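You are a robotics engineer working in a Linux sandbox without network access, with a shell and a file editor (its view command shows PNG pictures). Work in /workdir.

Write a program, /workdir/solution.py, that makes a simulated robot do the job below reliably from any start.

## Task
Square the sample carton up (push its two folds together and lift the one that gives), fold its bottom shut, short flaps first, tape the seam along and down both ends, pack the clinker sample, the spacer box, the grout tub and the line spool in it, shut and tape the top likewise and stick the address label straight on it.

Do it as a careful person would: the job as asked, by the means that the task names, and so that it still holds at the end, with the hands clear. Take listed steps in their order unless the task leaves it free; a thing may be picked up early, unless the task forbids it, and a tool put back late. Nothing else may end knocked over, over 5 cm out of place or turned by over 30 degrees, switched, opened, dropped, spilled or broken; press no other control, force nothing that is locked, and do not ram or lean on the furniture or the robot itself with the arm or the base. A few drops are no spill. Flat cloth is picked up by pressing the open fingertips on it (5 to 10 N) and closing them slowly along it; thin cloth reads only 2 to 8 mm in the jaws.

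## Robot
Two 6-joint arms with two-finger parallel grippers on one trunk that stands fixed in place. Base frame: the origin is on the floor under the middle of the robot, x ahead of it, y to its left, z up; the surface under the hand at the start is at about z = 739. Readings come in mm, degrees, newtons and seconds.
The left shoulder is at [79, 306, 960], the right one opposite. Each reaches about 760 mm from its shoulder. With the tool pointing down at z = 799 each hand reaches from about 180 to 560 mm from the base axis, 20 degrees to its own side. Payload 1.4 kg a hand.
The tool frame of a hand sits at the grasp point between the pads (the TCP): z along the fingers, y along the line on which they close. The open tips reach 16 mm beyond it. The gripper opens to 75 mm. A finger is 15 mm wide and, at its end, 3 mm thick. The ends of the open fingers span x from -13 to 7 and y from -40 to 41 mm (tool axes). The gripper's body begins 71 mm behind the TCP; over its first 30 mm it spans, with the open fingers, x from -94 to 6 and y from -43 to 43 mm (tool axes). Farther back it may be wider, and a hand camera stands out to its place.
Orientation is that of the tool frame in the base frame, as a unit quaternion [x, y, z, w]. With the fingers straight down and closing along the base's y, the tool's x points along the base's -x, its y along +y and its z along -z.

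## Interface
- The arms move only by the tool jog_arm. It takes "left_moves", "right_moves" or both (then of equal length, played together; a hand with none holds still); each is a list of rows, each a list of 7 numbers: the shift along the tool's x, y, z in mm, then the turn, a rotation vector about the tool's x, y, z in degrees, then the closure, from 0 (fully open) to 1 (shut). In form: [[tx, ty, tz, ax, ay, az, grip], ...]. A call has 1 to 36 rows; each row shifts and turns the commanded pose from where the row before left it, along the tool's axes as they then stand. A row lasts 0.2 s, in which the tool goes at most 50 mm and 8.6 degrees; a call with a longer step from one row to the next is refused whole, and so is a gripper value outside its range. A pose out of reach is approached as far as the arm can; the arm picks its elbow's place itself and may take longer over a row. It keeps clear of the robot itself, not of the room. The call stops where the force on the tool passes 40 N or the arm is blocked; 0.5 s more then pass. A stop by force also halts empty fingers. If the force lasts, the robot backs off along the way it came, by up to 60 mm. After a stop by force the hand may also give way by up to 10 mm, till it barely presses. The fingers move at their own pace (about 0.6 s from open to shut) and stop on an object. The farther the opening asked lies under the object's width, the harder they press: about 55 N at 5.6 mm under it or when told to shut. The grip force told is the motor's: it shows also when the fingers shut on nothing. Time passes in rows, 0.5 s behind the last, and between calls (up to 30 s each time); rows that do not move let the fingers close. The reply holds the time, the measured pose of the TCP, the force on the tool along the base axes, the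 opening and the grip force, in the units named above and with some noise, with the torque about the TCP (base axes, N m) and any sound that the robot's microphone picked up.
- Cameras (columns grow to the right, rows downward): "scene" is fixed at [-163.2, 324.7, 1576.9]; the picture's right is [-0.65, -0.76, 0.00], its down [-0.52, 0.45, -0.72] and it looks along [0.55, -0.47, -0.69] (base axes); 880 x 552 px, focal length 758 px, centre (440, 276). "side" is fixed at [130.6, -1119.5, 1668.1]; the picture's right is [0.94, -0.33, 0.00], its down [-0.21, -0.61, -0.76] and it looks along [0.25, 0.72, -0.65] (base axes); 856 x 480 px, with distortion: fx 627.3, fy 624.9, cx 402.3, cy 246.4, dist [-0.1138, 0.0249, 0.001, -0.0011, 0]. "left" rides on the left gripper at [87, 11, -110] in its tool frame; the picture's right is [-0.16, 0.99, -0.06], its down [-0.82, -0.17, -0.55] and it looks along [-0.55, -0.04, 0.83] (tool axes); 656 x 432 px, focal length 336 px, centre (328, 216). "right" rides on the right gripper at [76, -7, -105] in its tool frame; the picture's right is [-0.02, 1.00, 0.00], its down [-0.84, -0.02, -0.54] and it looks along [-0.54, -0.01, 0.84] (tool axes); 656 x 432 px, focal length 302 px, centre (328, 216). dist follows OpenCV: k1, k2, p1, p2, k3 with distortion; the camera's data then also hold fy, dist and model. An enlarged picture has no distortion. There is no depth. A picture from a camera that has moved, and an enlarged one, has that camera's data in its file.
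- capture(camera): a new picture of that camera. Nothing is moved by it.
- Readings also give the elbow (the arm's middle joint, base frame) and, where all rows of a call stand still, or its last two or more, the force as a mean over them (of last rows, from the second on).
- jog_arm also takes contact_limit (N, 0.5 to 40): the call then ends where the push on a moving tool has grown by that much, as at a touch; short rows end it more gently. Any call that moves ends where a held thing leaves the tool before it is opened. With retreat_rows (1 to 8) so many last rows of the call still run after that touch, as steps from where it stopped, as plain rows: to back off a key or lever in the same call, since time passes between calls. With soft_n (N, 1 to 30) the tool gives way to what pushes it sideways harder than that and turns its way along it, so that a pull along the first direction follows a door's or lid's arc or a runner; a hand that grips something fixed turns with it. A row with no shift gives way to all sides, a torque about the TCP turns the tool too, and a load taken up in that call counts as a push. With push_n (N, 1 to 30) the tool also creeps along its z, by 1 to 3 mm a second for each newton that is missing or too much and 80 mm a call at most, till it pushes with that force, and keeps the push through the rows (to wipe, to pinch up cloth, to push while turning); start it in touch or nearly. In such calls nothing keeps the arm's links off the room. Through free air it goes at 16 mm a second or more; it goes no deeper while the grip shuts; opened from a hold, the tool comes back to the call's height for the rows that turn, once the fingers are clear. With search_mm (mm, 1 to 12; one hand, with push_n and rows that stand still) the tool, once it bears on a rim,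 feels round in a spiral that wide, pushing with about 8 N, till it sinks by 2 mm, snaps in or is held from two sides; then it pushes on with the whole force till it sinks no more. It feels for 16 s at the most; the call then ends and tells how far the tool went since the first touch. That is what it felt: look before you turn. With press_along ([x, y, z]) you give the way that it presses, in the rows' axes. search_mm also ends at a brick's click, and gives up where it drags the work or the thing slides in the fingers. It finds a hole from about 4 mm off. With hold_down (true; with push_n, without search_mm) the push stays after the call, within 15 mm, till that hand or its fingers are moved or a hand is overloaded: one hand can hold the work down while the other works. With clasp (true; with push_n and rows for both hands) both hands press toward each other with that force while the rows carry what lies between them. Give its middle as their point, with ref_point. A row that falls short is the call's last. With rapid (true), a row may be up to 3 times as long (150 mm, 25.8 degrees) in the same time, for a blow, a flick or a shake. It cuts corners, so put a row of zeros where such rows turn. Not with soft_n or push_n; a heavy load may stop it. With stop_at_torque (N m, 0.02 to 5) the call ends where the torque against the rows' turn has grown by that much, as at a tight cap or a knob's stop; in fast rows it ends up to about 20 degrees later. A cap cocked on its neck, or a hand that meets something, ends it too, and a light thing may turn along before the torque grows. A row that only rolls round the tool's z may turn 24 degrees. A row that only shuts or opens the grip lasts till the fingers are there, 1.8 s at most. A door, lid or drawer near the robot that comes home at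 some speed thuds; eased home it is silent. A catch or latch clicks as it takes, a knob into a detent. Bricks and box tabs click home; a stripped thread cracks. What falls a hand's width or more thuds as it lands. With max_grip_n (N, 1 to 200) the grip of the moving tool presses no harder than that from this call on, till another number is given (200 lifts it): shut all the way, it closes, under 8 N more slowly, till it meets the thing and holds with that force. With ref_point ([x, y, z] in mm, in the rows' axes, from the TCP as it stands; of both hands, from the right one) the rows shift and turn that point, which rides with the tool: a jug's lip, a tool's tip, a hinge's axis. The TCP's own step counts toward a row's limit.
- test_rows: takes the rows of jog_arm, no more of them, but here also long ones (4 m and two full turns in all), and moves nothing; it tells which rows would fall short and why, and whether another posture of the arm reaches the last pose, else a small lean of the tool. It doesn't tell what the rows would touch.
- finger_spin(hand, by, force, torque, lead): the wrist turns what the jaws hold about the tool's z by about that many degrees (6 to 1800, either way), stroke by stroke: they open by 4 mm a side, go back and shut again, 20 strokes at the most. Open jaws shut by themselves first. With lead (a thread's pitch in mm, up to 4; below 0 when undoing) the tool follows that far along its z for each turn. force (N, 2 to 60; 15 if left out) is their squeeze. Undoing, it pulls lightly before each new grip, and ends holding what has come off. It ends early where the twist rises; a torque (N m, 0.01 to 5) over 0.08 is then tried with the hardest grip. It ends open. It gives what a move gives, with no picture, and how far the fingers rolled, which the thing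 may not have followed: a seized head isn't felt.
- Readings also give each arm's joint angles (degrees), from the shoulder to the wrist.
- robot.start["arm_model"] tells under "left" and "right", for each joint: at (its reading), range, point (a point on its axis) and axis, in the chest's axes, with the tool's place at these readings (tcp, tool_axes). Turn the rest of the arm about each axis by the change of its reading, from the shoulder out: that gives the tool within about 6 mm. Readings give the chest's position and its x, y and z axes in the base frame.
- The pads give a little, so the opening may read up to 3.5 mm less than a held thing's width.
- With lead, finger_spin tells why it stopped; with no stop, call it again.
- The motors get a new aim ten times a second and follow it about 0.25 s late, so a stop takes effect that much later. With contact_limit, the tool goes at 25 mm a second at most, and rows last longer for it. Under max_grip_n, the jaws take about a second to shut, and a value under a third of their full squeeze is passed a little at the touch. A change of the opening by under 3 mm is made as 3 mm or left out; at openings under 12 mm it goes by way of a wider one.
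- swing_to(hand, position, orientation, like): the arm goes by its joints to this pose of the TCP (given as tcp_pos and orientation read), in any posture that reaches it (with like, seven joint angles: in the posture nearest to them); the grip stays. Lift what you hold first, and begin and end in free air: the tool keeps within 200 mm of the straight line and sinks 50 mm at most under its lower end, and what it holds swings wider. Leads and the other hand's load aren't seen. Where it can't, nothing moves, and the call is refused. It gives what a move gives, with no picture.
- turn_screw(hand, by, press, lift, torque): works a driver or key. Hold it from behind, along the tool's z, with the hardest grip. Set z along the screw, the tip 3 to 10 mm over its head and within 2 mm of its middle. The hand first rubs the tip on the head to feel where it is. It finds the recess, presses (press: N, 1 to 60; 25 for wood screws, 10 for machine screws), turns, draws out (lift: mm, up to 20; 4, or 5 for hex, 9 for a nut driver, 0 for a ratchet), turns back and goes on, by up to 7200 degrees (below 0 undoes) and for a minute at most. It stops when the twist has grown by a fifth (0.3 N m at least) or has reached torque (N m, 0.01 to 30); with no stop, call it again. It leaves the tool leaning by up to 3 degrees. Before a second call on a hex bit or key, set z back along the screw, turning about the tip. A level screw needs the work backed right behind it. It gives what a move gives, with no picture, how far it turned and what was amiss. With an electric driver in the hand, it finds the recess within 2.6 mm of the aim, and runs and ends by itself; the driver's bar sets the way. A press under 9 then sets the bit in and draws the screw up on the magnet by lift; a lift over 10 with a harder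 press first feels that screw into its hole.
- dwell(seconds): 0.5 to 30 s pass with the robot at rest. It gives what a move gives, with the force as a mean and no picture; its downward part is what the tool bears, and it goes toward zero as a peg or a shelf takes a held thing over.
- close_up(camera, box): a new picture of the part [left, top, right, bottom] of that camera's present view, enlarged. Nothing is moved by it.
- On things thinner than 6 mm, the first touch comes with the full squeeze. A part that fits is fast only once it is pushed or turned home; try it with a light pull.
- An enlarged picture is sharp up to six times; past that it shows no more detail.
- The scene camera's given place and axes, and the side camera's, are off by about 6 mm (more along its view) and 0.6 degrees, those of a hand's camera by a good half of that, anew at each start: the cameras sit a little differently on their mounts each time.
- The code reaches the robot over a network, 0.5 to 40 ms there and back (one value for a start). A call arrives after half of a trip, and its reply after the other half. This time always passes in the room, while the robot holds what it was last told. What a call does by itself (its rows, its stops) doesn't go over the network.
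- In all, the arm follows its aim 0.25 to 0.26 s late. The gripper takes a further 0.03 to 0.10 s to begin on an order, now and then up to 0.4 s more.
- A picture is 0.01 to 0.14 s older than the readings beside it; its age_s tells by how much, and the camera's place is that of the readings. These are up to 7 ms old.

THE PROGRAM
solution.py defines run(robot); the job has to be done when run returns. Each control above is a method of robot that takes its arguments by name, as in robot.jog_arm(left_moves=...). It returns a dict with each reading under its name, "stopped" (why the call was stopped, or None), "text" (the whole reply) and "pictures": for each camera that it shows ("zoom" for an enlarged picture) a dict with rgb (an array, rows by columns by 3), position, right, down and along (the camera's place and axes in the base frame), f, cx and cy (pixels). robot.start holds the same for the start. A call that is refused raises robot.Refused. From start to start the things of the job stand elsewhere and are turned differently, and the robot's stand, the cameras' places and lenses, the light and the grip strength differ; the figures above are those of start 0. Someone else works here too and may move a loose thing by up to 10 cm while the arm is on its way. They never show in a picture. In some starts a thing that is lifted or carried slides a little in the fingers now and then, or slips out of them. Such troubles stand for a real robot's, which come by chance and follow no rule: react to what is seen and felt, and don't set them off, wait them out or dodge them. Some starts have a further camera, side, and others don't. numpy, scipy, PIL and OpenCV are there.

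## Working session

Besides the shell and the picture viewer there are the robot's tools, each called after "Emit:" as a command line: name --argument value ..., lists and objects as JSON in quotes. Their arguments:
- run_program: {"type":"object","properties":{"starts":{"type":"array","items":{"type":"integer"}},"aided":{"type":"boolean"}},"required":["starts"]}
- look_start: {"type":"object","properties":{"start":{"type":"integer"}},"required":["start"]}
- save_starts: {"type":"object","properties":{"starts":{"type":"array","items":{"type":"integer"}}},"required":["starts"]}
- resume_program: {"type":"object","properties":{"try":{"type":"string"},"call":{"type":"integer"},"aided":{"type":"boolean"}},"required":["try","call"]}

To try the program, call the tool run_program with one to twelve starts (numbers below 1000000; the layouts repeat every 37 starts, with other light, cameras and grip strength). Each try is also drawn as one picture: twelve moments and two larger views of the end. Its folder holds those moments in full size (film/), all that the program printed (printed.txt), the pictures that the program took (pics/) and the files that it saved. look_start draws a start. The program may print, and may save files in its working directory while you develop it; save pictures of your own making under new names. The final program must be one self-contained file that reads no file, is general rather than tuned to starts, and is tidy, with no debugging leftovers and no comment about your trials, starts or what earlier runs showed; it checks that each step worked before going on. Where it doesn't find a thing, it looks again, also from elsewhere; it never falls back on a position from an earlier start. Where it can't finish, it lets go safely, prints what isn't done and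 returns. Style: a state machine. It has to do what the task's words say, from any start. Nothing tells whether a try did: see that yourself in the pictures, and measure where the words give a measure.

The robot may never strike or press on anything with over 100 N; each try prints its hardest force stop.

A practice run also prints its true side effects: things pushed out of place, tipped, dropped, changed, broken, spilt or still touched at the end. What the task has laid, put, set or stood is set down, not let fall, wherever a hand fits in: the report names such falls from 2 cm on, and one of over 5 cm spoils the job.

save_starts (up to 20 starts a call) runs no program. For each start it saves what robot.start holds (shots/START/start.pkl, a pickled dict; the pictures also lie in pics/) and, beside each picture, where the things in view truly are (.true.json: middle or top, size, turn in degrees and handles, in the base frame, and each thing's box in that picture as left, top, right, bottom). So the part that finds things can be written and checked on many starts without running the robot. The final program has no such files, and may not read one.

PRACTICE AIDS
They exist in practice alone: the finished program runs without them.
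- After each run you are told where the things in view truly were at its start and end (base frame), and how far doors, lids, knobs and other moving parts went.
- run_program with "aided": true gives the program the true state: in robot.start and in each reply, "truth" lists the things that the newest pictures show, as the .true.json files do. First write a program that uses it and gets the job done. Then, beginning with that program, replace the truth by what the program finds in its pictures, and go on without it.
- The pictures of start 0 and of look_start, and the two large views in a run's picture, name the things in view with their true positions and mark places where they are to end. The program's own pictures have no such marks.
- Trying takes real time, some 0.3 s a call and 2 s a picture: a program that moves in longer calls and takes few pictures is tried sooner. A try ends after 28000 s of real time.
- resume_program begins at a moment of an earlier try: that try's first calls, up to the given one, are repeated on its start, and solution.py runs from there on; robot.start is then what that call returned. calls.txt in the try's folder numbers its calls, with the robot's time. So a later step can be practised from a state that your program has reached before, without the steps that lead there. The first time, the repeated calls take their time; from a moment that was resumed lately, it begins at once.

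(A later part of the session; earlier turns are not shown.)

```bash
cd /workdir && cat src/k_job.py exp/job.py exp/dev.py tools/mk.sh tools/logs.sh tools/last.sh
```

```text
# ---------------------------------------------------------------- the job

WORK_PLACES = ((490, -195, 31), (470, -225, 28), (445, -250, 25), (500, -150, 33), (520, -185, 32), (425, -270, 23))
HAND_OVER = vec(340, 20)


def swept(frame, xs, ys):
    """Balls that cover a rectangle on the bench."""
    x, y = (np.linspace(low + 20, high - 20, int(high - low) // 30) for low, high in (xs, ys))
    return carried(frame, np.array([(*point, 20, 20) for point in itertools.product(x, y)]))


def work_space(place):
    """The part of the bench that the carton and the hands need at a work place."""
    return np.vstack([swept(placed(*place), (-115, 120), (-150, 150)), swept(placed(*place), (-85, 0), (-230, -150)),
                      swept(placed(*place), (-40, 40), (140, 200))])


class Job:
    """The state machine: each state is a method that does and checks one step and returns the next state."""

    def __init__(self, robot):
        self.rig = Rig(robot)
        self.left, self.right = self.rig.hands
        self.scene = Scene(self.rig)
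        self.porter = Porter(self.rig, self.scene)
        self.work_place = self.gun_home = self.squaring = None

    def run(self):
        state = self.survey
        while state:
            state = state()

    # ---- shared moves

    def watch(self, hand):
        """Stand by, looking at the carton."""
        hand.travel(self.scene.viewpoint(hand, self.scene.carton.frame[:3, 3], 420, 50 * (hand is self.right)), 75)

    def inspect(self, **doubts):
        for hand in self.rig.hands:
            self.watch(hand)
        self.right.move(self.right.aim)
        return self.scene.track(**doubts)

    def park(self, name, keep_out):
        """Bring an item to the free place nearest to where both hands reach."""
        spots = sorted(itertools.product(range(240, 600, 15), range(-160, 440, 15)), key=lambda spot: norm(spot - HAND_OVER))
        places = ((*spot, yaw) for spot in spots for yaw in KINDS[name].yaws[::3])
        goals = list(itertools.islice(self.porter.free_places(name, places, keep_out), 0, 24, 3))
        if not goals:
            raise Trouble(f"there is no room to set the {name} aside")
        hand = self.porter.bring(name, self.rig.hands, goals)
        self.scene.locate(name, hand)
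        hand.travel(REST[hand.side])

    def shift_gun(self, places, keep_out):
        goals = list(itertools.islice(self.porter.free_places(GUN, places, keep_out), 30))
        if not goals:
            raise Trouble("there is no room for the tape gun")
        self.scene.locate(GUN, self.porter.bring(GUN, [self.right], goals))

    # ---- states

    def survey(self):
        views = self.scene.survey()
        for name in KINDS:
            self.scene.find(name, views)
        self.gun_home = self.scene.places[GUN]

        def merit(place):
            space = work_space(place)
            footing = apply(inverse(self.scene.edge) @ placed(*place), (-84, END, 0))[0]
            crowd = sum(block_clearance(space, self.rig.things[name]) < 0 for name in (*LOADS, GUN))
            return min(footing, block_clearance(space, self.rig.things[FEEDER]), 25) - 3 * crowd

        self.work_place = max(WORK_PLACES, key=merit)
        return self.clear

    def in_the_way(self, space):
        return [name for name in (*LOADS, GUN) if name in self.rig.things and block_clearance(space, self.rig.things[name]) < 5]

    def plan_squaring(self):
        """The plan for the nearest place at which the carton can be opened with the fewest things set aside."""
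        here, going = self.scene.carton.place, self.in_the_way(work_space(self.work_place))
        loose = [block for name in (*LOADS, GUN) if name not in going for block in self.rig.things[name]]
        places = sorted(itertools.product(range(425, 540, 20), range(-320, -40, 20), range(-20, 31, 10)),
                        key=lambda place: norm((place - here) * (1, 1, 2)))

        def plans():
            for place in [here] * int(here[0] > 405) + places:
                footing = apply(inverse(self.scene.edge) @ placed(*place), [(-50, 110, 0), (-50, -270, 0)])[:, 0].min()
                plan = Squaring(self.rig, place, loose) if footing > (0 if place is here else 12) else None
                if plan and plan.margin > 2 and (place is here or plan.allows_drawing(here)):
                    yield plan

        return choose(itertools.islice(plans(), 15), lambda plan: -len(set(self.in_the_way(plan.space)) - set(going)),
                      "square the carton up", enough=0)

    def clear(self):
        """Set aside what lies where the hands or the carton have to go."""
        self.squaring = self.plan_squaring()
        keep_out = np.vstack([work_space(self.work_place), self.squaring.space])
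        crowd = sorted(self.in_the_way(keep_out), key=lambda name: -self.scene.places[name][1])
        if not crowd:
            return self.square if self.squaring.place is self.scene.carton.place else self.draw
        if crowd[0] == GUN:
            shifts = itertools.product(range(-150, 61, 15), range(-150, 1, 15), range(-30, 31, 15))
            self.shift_gun(self.scene.places[GUN] + sorted(shifts, key=norm), keep_out)
        else:
            self.park(crowd[0], keep_out)
        return self.clear

    def draw(self):
        """Draw the flat carton to the place where it is to be opened."""
        start, goal, legs = self.scene.carton.place, self.squaring.place, {}
        for hand, ys in ((self.left, (0, 80)), (self.right, (-220, -150))):
            ways = (dragging(hand, start, goal, (x, y), pitch) for pitch in (15, 30, 40, 50, 60, 70) for x in (0, -45, -95) for y in ys)
            legs[hand] = choose(ways, lambda way: hand.margin(whole(way), self.rig.obstacles("backdrop", CARTON), 0), "draw the carton")
            hand.travel(legs[hand]["reach"][0], 0)
            hand.move(*legs[hand]["reach"][1:], step=10)
        self.rig.move({hand: way["draw"] for hand, way in legs.items()}, step=9, hold=2)
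        probe(self, 'drawn %s %s' % tuple(I((h.tool - h.aim.tool)[:3, 3]) for h in legs))
        self.rig.move({hand: way["leave"] for hand, way in legs.items()}, step=10)
        self.scene.note(CARTON, goal)
        for hand in legs:
            self.watch(hand)
        self.scene.locate(CARTON, self.right)
        print('  goal', I(goal))
        return self.clear

    def square(self):
        """Push the two folds together, lift the one that gives and lead it so far over that it springs back square."""
        plan, misses = self.squaring, []
        for hand in self.rig.hands:
            above, near, on_bench = plan.legs(hand)["reach"]
            hand.travel(above, 0)
            hand.move(near, step=15)
            hand.settle()
            hand.move(on_bench.tool, on_bench, step=5, hold=2)
            misses.append((hand.tool - on_bench.tool)[:3, 3] @ plan.folds[:3, :3])
        left, right = (plan.legs(hand, (misses[0][0], 0, miss[2])) for hand, miss in zip(self.rig.hands, misses))
        for hand, legs in ((self.left, left), (self.right, right)):
            hand.move(*legs["aim"], step=5)
            hand.settle()
        for stop, push in zip(left["open"], right["open"]):
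            self.rig.move({self.left: [stop], self.right: [push]}, step=6)
        probe(self, 'span %.1f' % (norm(apply(self.left.tool - self.right.tool, TIP)) - norm(apply(stop.tool - push.tool, TIP))))
        self.rig.move({self.left: left["rise"], self.right: right["rise"]}, step=9)
        self.scene.note_carton(plan.carton(85))
        self.left.move(*left["leave"], step=10)
        self.left.travel(REST["left"])
        self.right.move(*right["over"], step=9, hold=20)
        probe(self, 'over')
        self.right.move(*right["leave"], step=9)
        if self.inspect(shift=10, turn=3, corner=8).corner < 70:
            raise Trouble("the carton did not open")
        return self.stand

    def stand(self):
        """Pinch the upper flap of the lying carton and roll the carton upright at the work place."""
        carton = self.scene.carton
        upright = Carton(*self.work_place, False, carton.sealed, carton.corner)
        options = {self.right: ((20, 30, 40, 50), (0, 8, 16, 24), (0, 20, -20, 35, -35), (0, 40, -30), (0, 180)),
                   self.left: ((20, 30, 40), (0,), (45, 55), (55,), (0,))}
        ways = ((hand, raising(carton, upright, y, aside, roll, droop, lean))
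                for hand in options for droop, lean, aside, y, roll in itertools.product(*options[hand]))

        def score(way):
            hand, path = way
            margin = hand.margin(path[:2], self.rig.obstacles("backdrop"), 75)
            return margin if margin < -3 else min(margin, hand.margin(path[2:], self.rig.obstacles("backdrop", CARTON), 50))

        hand, path = choose(ways, score, "stand the carton up", enough=10)
        hand.other.travel(REST[hand.other.side])
        hand.travel(path[0], 75)
        hand.move(path[1], step=10)
        hand.settle()
        hand.grip(0, 10, hold=5)
        probe(self, 'light')
        hand.move(*path[2:5], step=10)
        self.pinch(hand)
        hand.move(*path[5:-1], step=15, hold=2)
        hand.grip(50, hold=2)
        self.scene.note_carton(upright)
        hand.move(path[-1], step=12)
        self.inspect(shift=12, turn=5, corner=0 if carton.sealed else 10, flaps=4)
        return None

    def pinch(self, hand):
        hand.grip(0, hold=3)
        probe(self, 'pinch')

# ---- dev logging
STOP=None; GAUGE=[np.eye(4)]; LAST={}; NPIC=[0]
def oracle(T):
    P={k[14:]:v for k,v in T.items() if k.startswith('sample carton ')}
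    th=[P[k]['now'] if k!='back wall' else 180-P[k]['now'] for k in P if k.endswith('wall')]
    th=th[0] if th else LAST.get('th',90); LAST['th']=th
    d=vec(sin(th),-cos(th),0); n=vec(cos(th),sin(th),0)
    W={'left':(110*Y+2*n,-n),'right':(-110*Y-2*n,n),'front':(-80*d-2*X,X),'back':(80*d+2*X,-X)}
    m,w=[],[]
    if 'sample carton' in T: m+=[W['front'][0]]; w+=[T['sample carton']['centre']]
    for k,v in P.items():
        k=k.split()
        if k[0]=='inside': continue
        c,inw=W[k[0]]
        if k[1]=='wall': m+=[c,c+60*Z]; w+=[v['centre'],np.array(v['centre'])+60*np.array(v['axis'])]
        else:
            e=Z if k[1]=='bottom' else -Z; pv=c+e*(46.5 if k[0] in SIDES else 50.5); f=v['now']
            m+=[pv,pv+40*(e*cos(f)+inw*sin(f)),pv+60*np.cross(e,inw)]; w+=[v['pivot'],v['centre'],np.array(v['pivot'])+60*np.array(v['axis'])]
    if len(m)<3: return None,th,{}
    m,w=np.array(m),np.array(w,float); A=Rotation.align_vectors(w-w.mean(0),m-m.mean(0))[0].as_matrix()
    return GAUGE[0]@pose(w.mean(0)-A@m.mean(0),A),th,{k[:-5]:v['now'] for k,v in P.items() if k.endswith('flap')}
def true_place(n):
    t=TRUTH[{'tape gun':'red tape gun','spare roll':'spare tape roll','label feeder':'address label'}.get(n,n)]; p=vec(*t['centre']); yaw=t['yaw']
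    if n=='tape gun': p=np.array(t['handles'][0])+rot(yaw*Z)@vec(128,24,0)
    if n in('sample carton','label feeder'): yaw+=90
    return vec(*apply(GAUGE[0],p)[:2],yaw+heading(GAUGE[0][:3,0]))
def fresh(job):
    for k in [k for k in TRUTH if k.startswith('sample carton')]: del TRUTH[k]
def true_carton(job):
    B,th,F=oracle(TRUTH)
    if B is None: return None,'unseen'
    c=job.scene.carton; names=[w+' bottom' for w in ('left','right','front','back')]
    if c.sealed: B=B@pose(axes=rot(180*Y)); names=[w+' top' for w in ('left','right','back','front')]
    D=inverse(c.frame)@B
    return B,f"d{I(D[:3,3])}{I(turn_of(D))} W{th:.0f} F "+' '.join('%.0f'%F[n] if n in F else '?' for n in names)
def probe(job,tag,pic=False):
    if OFFLINE or not TRUTH: return
    rig=job.rig; fresh(job); v=rig.close_ups(job.scene.carton.frame[:3,3],230) if pic else rig.see('scene'); B,s=true_carton(job)
    if pic: shot(tag,[cv2.resize(w.rgb,(400,400*w.rgb.shape[0]//w.rgb.shape[1])) for w in v][:1])
    c=job.scene.carton.frame if B is None else B
    H=[f"{h.side[0].upper()}{I(apply(inverse(c)@h.tool,TIP))}f{I(h.force@c[:3,:3])}w{h.width:.1f}" for h in rig.hands if norm(h.tool[:3,3]-c[:3,3])<290]
    print(' ',rig.robot._n,tag,s,*H,rig.heard[LAST.get('h',0):]); LAST['h']=len(rig.heard)
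def shot(tag,ims):
    NPIC[0]+=1; sheet(ims,'p%02d_%s.png'%(NPIC[0],tag),len(ims))
def wrap_method(cls,name):
    def deco(f):
        old=getattr(cls,name); new=functools.wraps(old)(lambda *a,**k:f(old,*a,**k)); setattr(cls,name,new)
    return deco
@wrap_method(Scene,'track')
def _(old,self,*a,**k):
    fresh(JOB); c=old(self,*a,**k)
    print(' ',self.rig.robot._n,'track',I(c.place),'W%.0f'%c.corner,I(c.flaps),'q%.2f'%self.quality,'| true',true_carton(JOB)[1] if TRUTH else '')
    shot('track',[overlay(v,c.blocks(),260) for v in self.views]); save('p%02d'%NPIC[0],dict(views=self.views,carton=c,truth=dict(TRUTH),gauge=GAUGE[0],things=self.rig.things))
    return c
@wrap_method(Scene,'find')
def _(old,self,name,views,*a):
    first=name not in self.places; ok=old(self,name,views,*a)
    if not first or not ok:
        e=self.places[name][:3]-true_place(name) if TRUTH and ok else np.zeros(3); e[2]=wrap(e[2],180)*(len(KINDS[name].yaws)>1)
        print(' ',self.rig.robot._n,'find',name,I(self.places.get(name,[])[:3]),'q%.2f'%self.quality,'err',I(e))
        if not ok or norm(e)>5: NPIC[0]+=1; save('f%02d'%NPIC[0],dict(views=views,name=name,places=self.places,edge=self.edge,things=self.rig.things,truth=dict(TRUTH),gauge=GAUGE[0]))
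    return ok
class Halt(Exception): pass
def staged(name):
    @wrap_method(Job,name)
    def _(old,self):
        if name==STOP or (name+'2'==STOP and self.scene.carton.sealed): raise Halt
        print(self.rig.robot._n,name.upper())
        try: out=old(self)
        except Trouble as t:
            print('  TROUBLE',t); probe(self,'trouble',True); raise
        if name=='survey' and TRUTH:
            N=[n for n in (*LOADS,CARTON,FEEDER,'spare roll') if n in self.scene.places and (n!='spare roll' or 'spare tape roll' in TRUTH)]
            a=np.array([[*true_place(n)[:2],0] for n in N]); b=np.array([[*self.scene.places[n][:2],0] for n in N]); a0,b0=a-a.mean(0),b-b.mean(0)
            A=rot(atan2(np.cross(a0,b0)[:,2].sum(),(a0*b0).sum())*Z); GAUGE[0]=pose(b.mean(0)-A@a.mean(0)-TRUTH['spacer box']['foot_top_z'][0]*Z,A)
            print('  gauge',I(b.mean(0)-a.mean(0)),'%.1f'%heading(A[:,0]),'resid %.1f'%np.abs(a0@A.T-b0).max(),'W',self.work_place,list(self.rig.fixed))
        return out
for _n in 'survey clear draw square stand ready_gun fold_short fold_long tape lay_gun tip_over pack label tidy'.split():
    if hasattr(Job,_n): staged(_n)
def run(robot):
    global JOB
    JOB=Job(robot)
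    try: JOB.run()
    except Halt: pass

# ---- dev harness
np.set_printoptions(precision=1, suppress=True, linewidth=200)
import pickle, builtins, os, time, sys, io, zlib, base64
OFFLINE=os.path.exists('tools/mk.sh')
_log=[None]; CALL0=0; STATE=None
def print(*a):
    if OFFLINE: return builtins.print(*a)
    if _log[0] is None: _log[0]=open('log.txt','w')
    builtins.print(*a,file=_log[0],flush=True)
def I(v): return '('+' '.join(str(int(round(x))) for x in v)+')'
class _P(pickle.Pickler):
    def persistent_id(s,o):
        if isinstance(o,type) or callable(o):
            n=getattr(o,'__name__',None)
            if n in globals() and globals()[n] is o and getattr(o,'__module__',None)==__name__: return n
class _U(pickle.Unpickler):
    def persistent_load(s,n): return globals()[n]
def dumps(o): b=io.BytesIO(); _P(b).dump(o); return b.getvalue()
def loads(b): return _U(io.BytesIO(b)).load()
def save(n,o):
    if not OFFLINE: open(n+'.pkl','wb').write(zlib.compress(dumps(o),1))
def load(p): return loads(zlib.decompress(open(p,'rb').read()))
TRUTH={}
_call=Rig.call
def call(self,c,**k):
    r=_call(self,c,**k)
    for t in r.get('truth',[]): TRUTH[t['name']]=t
    self.last=r.get('truth',[])
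    for key,v in r.items():
        if 'leant' in key or 'out of reach' in key: print('   >> #',self.robot._n+CALL0-1,key,v)
    return r
Rig.call=call
def guarded(f):
    def run(robot):
        try: f(robot)
        except Exception as e:
            if OFFLINE: raise
            import traceback; print(''.join(traceback.format_exc().splitlines(True)[-9:]))
    return run
def overlay(v,blocks,size=330,pad=1.25,others=()):
    P=np.vstack([apply(b.frame,edge_marks(b,7)[0]*b.half) for b in blocks]); u=v.project(P); ok=u[:,0]>-999
    if not ok.any(): return np.zeros((size,size,3),np.uint8)
    w=np.clip(u[ok],0,v.rgb.shape[1::-1]); c=(w.min(0)+w.max(0))/2; r=max(20,(w.max(0)-w.min(0)).max()/2*pad); k=size/2/r
    im=cv2.warpAffine(v.rgb,np.array([[k,0,size/2-k*c[0]],[0,k,size/2-k*c[1]]]),(size,size))
    for p in u[in_sight(v,P,[*blocks,*others])]: cv2.circle(im,tuple(np.rint((p-c)*k+size/2).astype(int).tolist()),1,(0,255,255),-1)
    return im
def sheet(ims,name,cols=4):
    ims=list(ims); ims+=[ims[0]*0]*(-len(ims)%cols); cv2.imwrite(name,np.vstack([np.hstack(ims[i:i+cols]) for i in range(0,len(ims),cols)])[...,::-1])
#!/bin/bash
# usage: [STOP=state] mk.sh : builds solution.py from src/*.py + dev logging
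cd /workdir; (cat src/*.py exp/dev.py exp/job.py "$@"; [ -n "$STOP" ] && echo "STOP='$STOP'"; echo "run=guarded(run)") > solution.py; python3 -m py_compile solution.py && echo built
#!/bin/bash
# logs of the last run_program call; optional grep pattern from which on to show
cd /workdir; n=$(ls runs | tail -1 | cut -d_ -f1); for d in runs/${n}_*; do echo "== $d"; if [ -n "$1" ]; then sed -n "/$1/,\$p" $d/log.txt | grep . || tail -4 $d/log.txt; else cat $d/log.txt; fi | grep -v '^ *[~^]*$' | sed 's/ -0\b/ 0/g; s/w0\.0//g; s/ F [0? ]\{7\} / /' | cut -c1-200; done
#!/bin/bash
cd /workdir; d=$(ls -d runs/* | tail -1); cat $d/log.txt; f=$(ls $d/*.png | grep -v film); rm -f tmp/m.jpg; [ -n "$f" ] && python3 tools/mont.py ${1:-4} ${2:-420} $f
```

```bash
cd /workdir && cat src/b_arm.py src/f_find.py
```

```text
# ---------------------------------------------------------------- arm model

class Chain:
    """Kinematics of one arm: a turntable, three parallel pitch joints, a wrist yaw and a roll."""

    USED = [0, 1, 3, 4, 5, 6]
    STIFFNESS = vec(78, 75, 75, 9.5, 9.5, 9.5)
    MASS = vec(0, 1.47, 0.98, 0.47, 0.4, 0.7)

    def __init__(self, model, chest):
        self.base = np.eye(4)
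        self.at = np.array(model["at"])[self.USED]
        self.range = np.array(model["range"])[self.USED]
        self.point = np.array(model["point"])[self.USED] + chest
        self.axis = unit(np.array(model["axis"])[self.USED])
        self.tool = pose(np.array(model["tcp"]) + chest,
                         Rotation.from_matrix(np.array(model["tool_axes"]).T).as_matrix())
        upright = vec(0, 0, 90, 90, 90, 0)
        links = self.links(upright)
        self.tool = links[-1] @ self.tool
        self.point = np.array([apply(link, p) for link, p in zip(links, self.point)])
        self.axis = np.array([link[:3, :3] @ a for link, a in zip(links, self.axis)])
        self.at = upright
        self.foot = self.point[0]
        wrist = vec(self.point[5][0], self.foot[1], self.point[4][2])
        self.wrist_in_tool = apply(inverse(self.tool), wrist)
        self.wrist_drop = self.point[3][2] - wrist[2]
        upper, fore = self.point[2] - self.point[1], self.point[3] - self.point[2]
        self.upper, self.fore = norm(upper), norm(fore)
        self.fore_lean = atan2(fore[0], fore[2])
        self.sense = np.sign([self.axis[0][2], self.axis[4][0], self.axis[5][2]])
        self.centre = np.array([self.foot, self.point[1] + upper / 2, self.point[2] + fore / 2,
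                                wrist + vec(30, 0, 15), wrist, apply(self.tool, (-36, 0, -95))])

    def links(self, joints):
        """The motion of each link from the reference posture, for one posture or a stack of them."""
        change = np.radians(np.asarray(joints) - self.at)
        out, total = [], self.base
        for k, (point, axis) in enumerate(zip(self.point, self.axis)):
            twist = np.zeros((4, 4))
            twist[:3, :3] = [[0, -axis[2], axis[1]], [axis[2], 0, -axis[0]], [-axis[1], axis[0], 0]]
            twist[:3, 3] = -twist[:3, :3] @ point
            angle = change[..., k, None, None]
            total = total @ (np.eye(4) + np.sin(angle) * twist + (1 - np.cos(angle)) * (twist @ twist))
            out.append(total)
        return out

    def forward(self, joints):
        return self.links(joints)[-1] @ self.tool

    def skeleton(self, joints):
        """The joints' axes, a point on each and the links' centres of mass."""
        links = np.array(self.links(joints))
        turned = [np.einsum("kij,kj->ki", links[:, :3, :3], v) for v in (self.axis, self.point, self.centre)]
        return turned[0], turned[1] + links[:, :3, 3], turned[2] + links[:, :3, 3]

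    def droop(self, joints):
        """Degrees by which the arm's own weight turns each joint beyond its reading, through flex and play."""
        axes, points, centres = self.skeleton(joints)
        outward = np.triu(np.tile(self.MASS, (6, 1)))
        torques = np.cross(outward @ centres - outward.sum(1, keepdims=True) * points, axes)[:, 2] * 0.00981
        return vec(0, 0.05, 0.05, 0.3, 0.3, 0.3) * torques + vec(0, 0, 0, 0.13, 0.13, 0.13) * np.tanh(torques / 0.05)

    def give(self, joints, point, force):
        """Degrees by which the soft joints stay behind their command while a point of the hand exerts a force."""
        axes, points, _ = self.skeleton(joints)
        return np.degrees(np.cross(axes, point - points) @ force / 1000 / self.STIFFNESS)

    def solve(self, tool):
        """Joint angles for a tool pose, and the degrees left to the nearest limit (below 0: out of reach)."""
        tool = inverse(self.base) @ tool
        wrist = apply(tool, self.wrist_in_tool)
        yaw = heading(wrist - self.foot)
        c, s = cos(yaw), sin(yaw)
        m = np.array([[c, s, 0], [-s, c, 0], [0, 0, 1]]) @ tool[:3, :3] @ self.tool[:3, :3].T
        side = math.degrees(math.asin(max(-1.0, min(1.0, -m[1, 2]))))
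        pitch, roll = atan2(m[0, 2], m[2, 2]), atan2(m[1, 0], m[1, 1])
        out = math.hypot(*(wrist - self.foot)[:2]) - (self.point[1][0] - self.foot[0]) + self.wrist_drop * sin(pitch)
        up = wrist[2] - self.point[1][2] + self.wrist_drop * cos(pitch)
        span = math.hypot(out, up)
        beyond = max(0.0, span - self.upper - self.fore)
        bend = (span ** 2 - self.upper ** 2 - self.fore ** 2) / (2 * self.upper * self.fore)
        bend = math.degrees(math.acos(max(-1.0, min(1.0, bend))))
        shoulder = atan2(out, up) - atan2(self.fore * sin(bend), self.upper + self.fore * cos(bend))
        elbow = bend - self.fore_lean
        joints = self.at + vec(yaw * self.sense[0], shoulder, elbow, pitch - shoulder - elbow,
                               side * self.sense[1], roll * self.sense[2])
        spare = min((joints - self.range[:, 0]).min(), (self.range[:, 1] - joints).min(), bend - 12 - beyond)
        return joints, float(spare)

    def balls(self, joints, hand):
        """The hand's balls (given in the tool frame), the wrist and the arm as balls in the base frame."""
        links = self.links(joints)
        motor = apply(self.tool, self.wrist_in_tool) + 60 * X
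        parts = [(links[5] @ self.tool, hand),
                 (links[3], string_of_balls(motor, self.point[3], 33, 3)),
                 (links[2], string_of_balls(self.point[3], self.point[2], 33, 8)),
                 (links[1], string_of_balls(self.point[2], (self.point[1] + self.point[2]) / 2, 45, 3))]
        return np.concatenate([carried(link, balls) for link, balls in parts], axis=-2)


def string_of_balls(start, end, radius, count):
    return np.array([(*p, radius) for p in np.linspace(start, end, count)])


def carried(frame, balls):
    """Balls (x, y, z, radius) moved by a pose or by each of a stack of poses."""
    centres = balls[:, :3] @ np.swapaxes(frame[..., :3, :3], -1, -2) + frame[..., None, :3, 3]
    return np.concatenate([centres, np.broadcast_to(balls[:, 3:], (*centres.shape[:-1], 1))], axis=-1)


@functools.lru_cache(maxsize=None)
def hand_balls(width):
    """Motor, palm and fingers as balls in the tool frame."""
    balls = [(-44, 0, z, 31) for z in (-115, -145, -175)]
    balls += [(x, y, -78, 14) for x in (-80, -44, -8) for y in (-36, 0, 36)]
    for way in (-1, 1):
        for back in (0, 0.25, 0.5, 0.75, 1):
            radius = 2 + 10 * back
            balls += [(x, way * (width / 2 + radius), 14 - 68 * back, radius)
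                      for x in np.linspace(-11 - 71 * back, 7 - radius, 2 + int(2 * back))]
    return np.array(balls, float)


class Block:
    """A box, or a cylinder along its frame's z."""

    def __init__(self, frame, size, colour=None):
        """The size of a box has three numbers, that of a cylinder two."""
        self.frame, self.colour = frame, colour
        self.half = vec(size[0], size[-2], size[-1]) / 2
        self.rounding = self.half[0] if len(size) == 2 else 0.0

    def distance(self, points):
        out = np.abs((points - self.frame[:3, 3]) @ self.frame[:3, :3]) - self.half
        x, y, z = out[..., 0] + self.rounding, out[..., 1] + self.rounding, out[..., 2]
        side = np.hypot(np.maximum(x, 0), np.maximum(y, 0)) + np.minimum(np.maximum(x, y), 0) - self.rounding
        return np.hypot(np.maximum(side, 0), np.maximum(z, 0)) + np.minimum(np.maximum(side, z), 0)

    def hides(self, points, eye):
        """Which of the points it hides from the eye."""
        back = inverse(self.frame)
        eye, half = apply(back, eye), self.half - 0.4
        way = apply(back, points) - eye + 1e-9
        enter, leave = np.sort([(-half - eye) / way, (half - eye) / way], axis=0)
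        if self.rounding:
            square, middle = (way[:, :2] ** 2).sum(1), -way[:, :2] @ eye[:2]
            chord = np.sqrt(np.maximum(middle ** 2 - square * (eye[:2] @ eye[:2] - half[0] ** 2), 0))
            enter[:, :2], leave[:, :2] = ((middle - chord) / square)[:, None], ((middle + chord) / square)[:, None]
        return np.maximum(enter.max(1), 0) < np.minimum(leave.min(1), 1)


def trunk(base):
    return [Block(base @ pose((-40, 0, 430)), (400, 1200, 860)),
            *(Block(base @ pose((62, y, 900)), (150, 230)) for y in (-300, 300))]


def block_clearance(balls, blocks):
    return np.min([(block.distance(balls[..., :3]) - balls[..., 3]).min(axis=-1) for block in blocks], axis=0)


def ball_clearance(balls, others):
    a, b = balls[..., :3], others[:, :3]
    square = (a ** 2).sum(-1)[..., None] + (b ** 2).sum(-1) - 2 * a @ b.T
    return (np.sqrt(np.maximum(square, 0)) - balls[..., 3:] - others[:, 3]).min(axis=(-1, -2))


def route(chain, start, goal, clearance, margin):
    """Postures of a free way between two postures, by up to two stations; None where none is found."""
    lever = vec(7, 7, 6, 4, 3, 2)
    ends = clearance(np.array([start, goal])) - 2

    def length(a, b):
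        return np.linalg.norm((a - b) * lever, axis=-1)

    def leg(a, b):
        return np.linspace(a, b, int(length(a, b) / 20) + 2)[1:]

    def free(postures):
        near = [room + margin / 200 * length(postures, end) for room, end in zip(ends, (start, goal))]
        return clearance(postures) >= np.minimum(margin, np.minimum(*near))

    if free(leg(start, goal)).all():
        return leg(start, goal)
    random = np.random.default_rng(0)
    low, high = chain.range[:, 0] + 5, chain.range[:, 1] - 5
    low[2] = 28
    for count in (150, 700):
        stations = start + np.clip(random.uniform(-0.5, 1.5, (count, 1)), 0, 1) * (goal - start)
        stations += (random.normal(0, 20, (count, 6)) - vec(0, 12, 0, 0, 0, 0)) * random.uniform(0.2, 1.5, (count, 1))
        stations = np.clip(stations, low, high)
        stations = stations[free(stations)]
        first = [s for s in stations if free(leg(start, s)).all()]
        last = [s for s in stations if free(leg(s, goal)).all()]
        pairs = sorted(itertools.product(first, last), key=lambda p: length(start, p[0]) + length(*p) + length(p[1], goal))
        for a, b in pairs[:60] + pairs[60::max(1, len(pairs) // 400)]:
            if free(leg(a, b)).all():
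                return np.vstack([leg(start, a), leg(a, b), leg(b, goal)])
    return None


# ---------------------------------------------------------------- finding things

COLOURS = {  # hue, its tolerance, least and most saturation, least and most brightness
    "blue": (212, 30, 0.3, 1.2, 0.15, 1.2), "green": (135, 40, 0.3, 1.2, 0.1, 1.2),
    "yellow": (52, 14, 0.55, 1.2, 0.4, 1.2), "orange": (27, 15, 0.45, 1.2, 0.35, 1.2),
    "red": (0, 15, 0.55, 1.2, 0.3, 1.2), "brick": (355, 24, 0.25, 0.75, 0.15, 0.9),
    "white": (0, 999, -0.2, 0.28, 0.55, 1.2), "dark": (0, 999, -0.2, 0.45, -0.2, 0.48),
}


def likeness(rgb, colour):
    """How well pixels match a named colour, from 0 to 1."""
    hue, tolerance, *limits = COLOURS[colour]
    h, s, v = cv2.cvtColor(np.float32(rgb).reshape(-1, 1, 3) / 255, cv2.COLOR_RGB2HSV)[:, 0].T
    inside = np.min([s - limits[0], limits[1] - s, v - limits[2], limits[3] - v], axis=0)
    return (np.exp(-(wrap(h - hue) / tolerance) ** 4 / 2) * np.clip(0.5 + inside / 0.16, 0, 1)).reshape(rgb.shape[:-1])


def contrasts(rgb):
    """Colours in a space where equal steps are about equally telling."""
    mix = np.float32([[0.33, 0.33, 0.33], [1.4, -1.4, 0], [0.45, 0.45, -0.9]])
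    return cv2.transform(cv2.log(np.float32(rgb).reshape(len(rgb), -1, 3) + 30), mix).reshape(rgb.shape)


def edge_marks(block, spacing):
    """Points along a block's edges, in units of its half size, and the edges' directions there."""
    if block.rounding:
        angles = np.linspace(0, 360, max(8, int(8 * block.rounding / spacing)), endpoint=False)
        return np.array([[(cos(a), sin(a), z), (-sin(a), cos(a), 0)] for z in (-1, 1) for a in angles]).swapaxes(0, 1)
    marks = []
    for axis, half in enumerate(block.half):
        count = int(2 * half / spacing)
        marks += [[np.roll(((2 * k + 1) / count - 1, *corner), axis), np.roll(X, axis)]
                  for corner in itertools.product((-1, 1), repeat=2) for k in range(count)]
    return np.reshape(marks, (-1, 2, 3)).swapaxes(0, 1)


def from_above(views, height):
    """The bench at one height as seen from straight above: a grid of points and the views' median colour at each."""
    grid = bench_grid(height, 2)
    layers = np.full((len(views), *grid.shape), 999, np.int16)
    for layer, view in zip(layers, views):
        seen = view.shows(grid) & (view.scale(grid) < 2.4)
        layer[seen] = view.colours(grid)[seen]
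    middle = np.maximum((layers < 999).sum(0) - 1, 0) // 2
    return grid, np.take_along_axis(np.sort(layers, axis=0), middle[None], 0)[0] % 999


def scan(shape, sizes, yaws, views, allowed):
    """The likeliest places (x, y, yaw) of a shape, by the outline and the colours of its top."""
    blocks = shape(0, 0, 0, *sizes)
    tops = [np.abs(block.frame[2, :3]) @ block.half + block.frame[2, 3] for block in blocks]
    blocks = [block for block, top in zip(blocks, tops) if top > max(tops) - 14]
    grid, picture = from_above(views, max(tops) - 2)
    along_x, along_y = np.gradient(cv2.GaussianBlur(contrasts(picture), (0, 0), 0.8), axis=(0, 1))
    edges = ((along_x + 1j * along_y) ** 2).sum(2) / ((along_x ** 2 + along_y ** 2).sum(2) + 0.025 ** 2)
    edges = [cv2.GaussianBlur(np.float32(part), (0, 0), 1.5) for part in (edges.real, edges.imag)]
    outline, directions, patches = [], [], []
    for block in blocks:
        marks, along = edge_marks(block, 3)
        up = marks @ block.frame[2, :3] > 0.95
        outline.append(apply(block.frame, marks[up] * block.half))
        directions.append(along[up] @ block.frame[:2, :3].T @ (1, 1j))
        if block.colour:
            patches.append((apply(block.frame, 0.83 * marks[up] * block.half), likeness(picture, block.colour)))

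    def gathered(field, points, weights, yaw):
        cells = np.rint(points @ rot(yaw * Z)[:2].T / 2).astype(int)
        reach = np.abs(cells).max()
        kernel = np.zeros((2 * reach + 1, 2 * reach + 1), np.float32)
        np.add.at(kernel, tuple((cells + reach).T), weights / len(points))
        return cv2.filter2D(np.float32(field), -1, kernel, borderType=cv2.BORDER_CONSTANT)

    scores = []
    for yaw in yaws:
        across = -(np.concatenate(directions) * complex(cos(yaw), sin(yaw))) ** 2
        score = sum(gathered(part, np.vstack(outline), weights, yaw) for part, weights in zip(edges, (across.real, across.imag)))
        for points, field in patches:
            score *= 0.05 + gathered(field, points, 1.0, yaw)
        scores.append(score)
    best, places = np.max(scores, axis=0) * allowed(grid), []
    least = 0.6 * best.max()
    while len(places) < 3 and best.max() > least:
        cell = np.unravel_index(best.argmax(), best.shape)
        places.append((*grid[cell][:2], yaws[np.argmax([score[cell] for score in scores])]))
        best[np.linalg.norm(grid - grid[cell], axis=2) < 25] = 0
    return places


def in_sight(view, points, blocks):
    seen = view.shows(points)
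    for block in blocks:
        seen &= ~block.hides(points, view.frame[:3, 3])
    return seen


def edge_profiles(view, pixels, along, across, reach):
    """For each pixel, how clearly an edge of its direction shows at each step across it, from 0 to 1."""
    steps = np.arange(-reach - 1, reach + 2, dtype=np.float32)[:, None]
    lines = np.float32(pixels)[:, None] + steps * np.float32(across)[:, None]
    changes = []
    for offset in (-4, -2, 0, 2, 4):
        colours = contrasts(sample(view.rgb, lines + offset * np.float32(along)[:, None]))
        changes.append(colours[:, 2:] - colours[:, :-2])
    strength = np.sqrt((np.mean(changes, axis=0) ** 2).sum(2))
    peaks = (strength == ndimage.maximum_filter1d(strength, 3)) * sample(view.open, lines[:, 1:-1], cv2.INTER_NEAREST)
    doubt = 0.025 ** 2 + 4 * np.median(strength, axis=1, keepdims=True) ** 2 + 3 * np.var(changes, axis=0).sum(2)
    return peaks * strength ** 2 / (strength ** 2 + doubt)


def fit(shape, guess, spread, views, others=()):
    """The parameters near a guess at which a shape's edges lie best on the views' edges, and how well (0 to 1)."""
    random = np.random.default_rng(0)
    guess, spread = np.asarray(guess, float), np.asarray(spread, float)
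    free = np.diag(spread)[spread > 0]
    marks = [edge_marks(block, 16) for block in shape(*guess)]

    def points_at(x):
        return np.vstack([apply(block.frame, mark[0] * block.half) for block, mark in zip(shape(*(guess + x @ free)), marks)])

    x, scatter, quality = np.zeros(len(free)), np.eye(len(free)), 0.0
    for _ in range(3):
        blocks, points = shape(*(guess + x @ free)), points_at(x)
        directions = np.vstack([mark[1] @ block.frame[:3, :3].T for block, mark in zip(blocks, marks)])
        moved = np.array([points + directions] + [points_at(x + 0.01 * e) for e in np.eye(len(x))])
        parts = []
        for view in views:
            pixels = view.project(points)
            shifts = view.project(moved) - pixels
            seen = in_sight(view, points, [*blocks, *others]) & (np.linalg.norm(shifts[0], axis=1) * view.scale(points) > 0.3)
            if seen.any():
                step = np.maximum(1, 0.8 / view.scale(points[seen]))[:, None]
                along = unit(shifts[0, seen])
                across = along[:, ::-1] * (1, -1)
                parts.append(((view, pixels[seen], along * step, across * step), (shifts[1:, seen] * across / step).sum(2) / 0.01))
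        if not parts:
            break
        slopes = np.hstack([part[1] for part in parts])
        reach = int(np.clip(2.5 * np.linalg.norm(scatter @ slopes, axis=0).max(), 14, 60))
        profiles = np.vstack([edge_profiles(*part[0], reach) for part in parts])
        middles = np.arange(len(profiles)) * profiles.shape[1] + reach
        shift, scatter = np.zeros(len(x)), np.vstack([scatter, 0.15 * np.eye(len(x))])
        for _ in range(7):
            width = 2 * int(np.clip(0.35 * np.linalg.norm(scatter @ slopes, axis=0).mean(), 1, 6)) + 1
            soft = ndimage.uniform_filter1d(ndimage.maximum_filter1d(profiles, width), width)
            soft[:, [0, -1]] = 0
            trials = shift + random.normal(size=(400, len(scatter))) @ scatter
            offsets = np.clip(np.rint(trials @ slopes), -reach, reach).astype(int)
            hits = soft.ravel()[middles + offsets].sum(1)
            best = trials[np.argsort(((x + trials) ** 2).sum(1) - hits)[:30]]
            shift, quality = best.mean(0), hits.max() / (len(profiles) + 5)
            scatter = 1.2 * (best - shift) / math.sqrt(len(best))
        x += shift
    return guess + x @ free, quality
```

```bash
cd /workdir && ls old/exp2; cat old/exp2/e15.py old/exp2/fl.py old/exp2/e16.py old/exp2/e17.py
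```

```text
common.py
e1.py
e10.py
e11.py
e12.py
e13.py
e14.py
e15.py
e16.py
e17.py
e18.py
e19.py
e2.py
e20.py
e21.py
e22.py
e23.py
e24.py
e25.py
e26.py
e27.py
e28.py
e3.py
e4.py
e5.py
e6.py
e7.py
e8.py
e9.py
fl.py
gun.py
lk.py
pv.py
sq.py
tipm.py
def flapframe(B,k,a): return B@pose((0,112*k,46.5),rot(a*k*X))
def run(robot):
    rig=Rig(robot); R=rig.right; L=rig.left
    snap(rig,'side'); B=cstate(rig)
    if OFFLINE: B=box((450,-125,866),-12,0)
    def rep(t):
        B2,th,F=oracle(truth(rig)); g=lambda n:F.get(n+' bottom',np.nan)
        print(rig.robot._n+CALL0-1,t,'W',round(th),'flaps',np.array([g(n) for n in ('left','right','front','back')]),I(R.force@B[:3,:3]),'w',R.width,I((B2[:3,3]-B[:3,3])@B[:3,:3]),I(turn_of(B[:3,:3].T@B2[:3,:3])))
    rig.go(left=via(L,pose((330,300,950),pointing(0,20,0)),960))
    for k,P,x in ((-1,20,-3),(1,20,-3)):
        def tp(a,t,r=52,w=0,f=0):
            p=apply(flapframe(B,k,a),(x,2*k*(w>0),r)); A=B[:3,:3]@rot(t*k*X)@pointing(0,P,0)
            return R.chain.pressing(tipat(p,A,vec(-3,k*w/2,16)),p,-f*Z)
        rig.go(right=[tp(0,0,105)],rg=0); rig.go(right=tp(0,0),step=15,hold=2); rep('at'); snap(rig,'right',f'at{k}'); snap(rig,'side')
        rig.go(rg=1,hold=2); rep('pinch')
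        if k<0: B=box((440,-180,866),28,0); rig.go(right=tp(0,0),step=10,turn=4,hold=2); rep('moved')
        rig.go(right=[tp(a,a,f=3) for a in (10,25,40,55)],step=8,turn=5,hold=2); rep('55'); zoom(rig,'side',B[:3,3]+60*Z,f'a{k}',160)
        rig.go(right=tp(60,50,w=60,f=4),rg=.2,step=12,hold=2); rep('open')
        rig.go(right=[tp(70,30,w=60,f=5),tp(85,0,w=60,f=6)],step=8,hold=2); rep('85')
        for a in (100,115,130): rig.go(right=tp(a,0,w=60,f=6),step=8,hold=4); rep(a)
        zoom(rig,'side',B[:3,3]+60*Z,f'b{k}',160)
        rig.go(right=[tp(90,0,w=60),tp(30,0,115,w=60)],step=15); rep('free')
        if not OFFLINE: B=cstate(rig)
def flapframe(B,k,a): return B@pose((0,112*k,46.5),rot(a*k*X))
def longframe(B,k,a): return B@pose((82*k,0,50.5),rot(-a*k*Y))
def frep(rig,B,t,end='bottom',S='lr'):
    B2,th,F=oracle(truth(rig)); g=lambda n:F.get(n+' '+end,np.nan)
    if B2 is None: B2=B
    print(rig.robot._n+CALL0-1,t,'W',round(th),'flaps',*[round(g(n),0) for n in ('left','right','front','back')],*[f'{H.side[0]}F{I(H.force@B[:3,:3])} w{H.width:.0f}' for H in rig.hands.values() if H.side[0] in S],'d',I((B2[:3,3]-B[:3,3])@B[:3,:3]),I(turn_of(B[:3,:3].T@B2[:3,:3])))
    known=('left_','right_','chest','clock','stopped','text','truth','pictures','left joints allow','right joints allow')
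    for k,v in rig.reply.items():
        if not k.startswith(known) and k!='arm_model' and 'clock' in rig.reply and 'taken' not in str(v) and 'times;' not in str(v): print('   >>',k,v)
def fork(L,B,y,z,f=0,P=48,x=0):
    p=apply(B,(x,y,54.5+z)); return L.chain.pressing(tipat(p,B[:3,:3]@pointing(-90,P,0),vec(7,0,16)),p,-f*Z)
def iron(R,B,z,f=0,x=-8,y=0):
    p=apply(B,(x,y,50.5+z)); return R.chain.pressing(tipat(p,B[:3,:3]@rot(-max(14,3+max(0,z)*.16-y*.17)*Y)@pointing(90,33,180),vec(-53,0,-22)),p,-f*Z)
def rfork(R,B,x,z,f=0,y=-72,p=-5):
    P=apply(B,(x,y,54.5+z)); return R.chain.pressing(tipat(P,B[:3,:3]@rot(-max(0,z-20)*.3*Y)@pointing(90,p,180),CT),P,-f*Z)
def run(robot):
    rig=Rig(robot); R=rig.right; L=rig.left
    snap(rig,'side'); B=cstate(rig)
    if OFFLINE: B=box((434,-174,866),27,0)
    rep=lambda t: frep(rig,B,t)
    rig.go(right=jpath(R,iron(R,B,115,y=-50)),rg=1)
    for k in (1,-1):
        def tp(a,y=76,r=53,f=0,P=72):
            F=longframe(B,k,a); p=apply(F,(0,y,r)); return L.chain.pressing(tipat(p,F[:3,:3]@pointing(-90,P,0),CT),p,-f*Z)
        rig.go(left=via(L,tp(0,135),1000),lg=0); rig.go(left=tp(0),step=15,hold=2)
        rig.go(lg=1,hold=2); rep('pinch')
        if k>0: rig.go(right=[iron(R,B,25),iron(R,B,-5,5)],step=12,hold=2)
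        rig.go(left=[tp(a,f=4) for a in (0,10,20,32)],step=8,turn=5,hold=2)
        if k>0: rig.go(right=[iron(R,B,20),iron(R,B,60,y=-50),iron(R,B,110,y=-90)],step=20)
        rig.go(left=[tp(a,f=5) for a in (45,60,76)],step=8,turn=5,hold=12); rep(76)
        rig.go(left=[tp(a) for a in (60,46)],step=12,hold=1); rig.go(lg=.75); rig.go(left=tp(46,140),step=15); rep('free')
    zoom(rig,'side',B[:3,3]+60*Z,'a',160)
    rig.go(left=[fork(L,B,130,75,P=80),fork(L,B,35,75,P=80)],lg=0); snap(rig,'left','a1'); snap(rig,'side')
    for z,f,P in ((40,3,80),(25,10,78),(10,15,72),(0,21,60)): rig.go(left=fork(L,B,35,z,f,P),step=8,hold=2); rep(z)
    if not OFFLINE and oracle(truth(rig))[2].get('front bottom',90)<75: raise Trouble('open')
    rig.go(lg=.3,hold=3); rep('narrow'); zoom(rig,'side',B[:3,3]+60*Z,'b',160); snap(rig,'left','c')
    rig.go(right=via(R,pose((400,-520,950),pointing(-30,30,0)),1000),rg=.2)
    G=pose(vec(460,-566,764)+rot(43*Z)@vec(235,-34,0),rot(43*Z)); T=G@GRIP
    rig.go(right=[shifted(T,100*Z)],rg=0.2); rig.go(right=T,step=15,hold=2)
    rig.go(rg=1,hold=3); rig.go(right=shifted(T,100*Z),step=12,hold=3)
    H=gp(R,apply(B,(0,-200,40)),27,-20)
    rig.go(right=jpath(R,H),step=20,turn=5,hold=3); show(rig,'hang','r',True); snap(rig,'right','hang'); gstate(rig); snap(rig,'left','d'); snap(rig,'side','s1'); rep('end')
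def run(robot):
    rig=Rig(robot); R=rig.right; L=rig.left
    snap(rig,'side'); B=cstate(rig)
    if OFFLINE: B=box((434,-174,866),27,0)
    rep=lambda t: frep(rig,B,t)
    for k in (1,-1):
        def tp(a,y=76,r=53,f=0,P=72):
            F=longframe(B,k,a); p=apply(F,(0,y,r)); return L.chain.pressing(tipat(p,F[:3,:3]@pointing(-90,P,0),CT),p,-f*Z)
        if k<0:
            rig.go(left=via(L,tp(0,135),1000),lg=0); rig.go(left=tp(0),step=15,hold=2)
            rig.go(lg=1,hold=2); rep('pinch')
            rig.go(left=[tp(a,f=4) for a in (0,15,30,45,60,76)],step=8,turn=5,hold=2); rep(76)
            rig.go(right=rfork(R,B,22,32,5),step=8,hold=1); rep('lifted')
            rig.go(right=rfork(R,B,0,32,5),rg=.4,step=12,hold=1); rep('opened')
            rig.go(right=rfork(R,B,0,16,11),step=8,hold=1); rep('both')
        else: rig.go(right=[rfork(R,B,22,45),rfork(R,B,22,16,5)],step=15,hold=1); rep('tip')
        rig.go(left=tp(76),lg=.86,hold=1); rig.go(left=tp(76,140),step=12); rep('free')
        rig.go(right=rfork(R,B,22*(k>0),0,12 if k>0 else 20),step=8,hold=2); rep('flat')
    zoom(rig,'side',B[:3,3]+60*Z,'a',160)
    if not OFFLINE and oracle(truth(rig))[2].get('front bottom',90)<75: raise Trouble('open')
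    rig.go(left=[fork(L,B,140,40,P=65),fork(L,B,60,30,P=45)],lg=.35); snap(rig,'left','a1'); snap(rig,'side')
    for f in (3,11,19): rig.go(left=fork(L,B,60,0,f,45),step=10,hold=1)
    rig.go(right=[rfork(R,B,0,0),rfork(R,B,0,30,y=-70)],step=15); rep('left'); zoom(rig,'side',B[:3,3]+60*Z,'b',160); snap(rig,'left','c')
    rig.go(right=via(R,pose((400,-520,950),pointing(-30,30,0)),1000),rg=.2)
    G=pose(vec(460,-566,764)+rot(43*Z)@vec(235,-34,0),rot(43*Z)); T=G@GRIP
    rig.go(right=[shifted(T,100*Z)],rg=0.2); rig.go(right=T,step=15,hold=2)
    rig.go(rg=1,hold=3); rig.go(right=shifted(T,100*Z),step=12,hold=3)
    H=gp(R,apply(B,(0,-200,40)),27,-20)
    rig.go(right=jpath(R,H),step=20,turn=5,hold=3); show(rig,'hang','r',True); snap(rig,'right'); gstate(rig); snap(rig,'left','d'); snap(rig,'side','s1'); rep('end')
```

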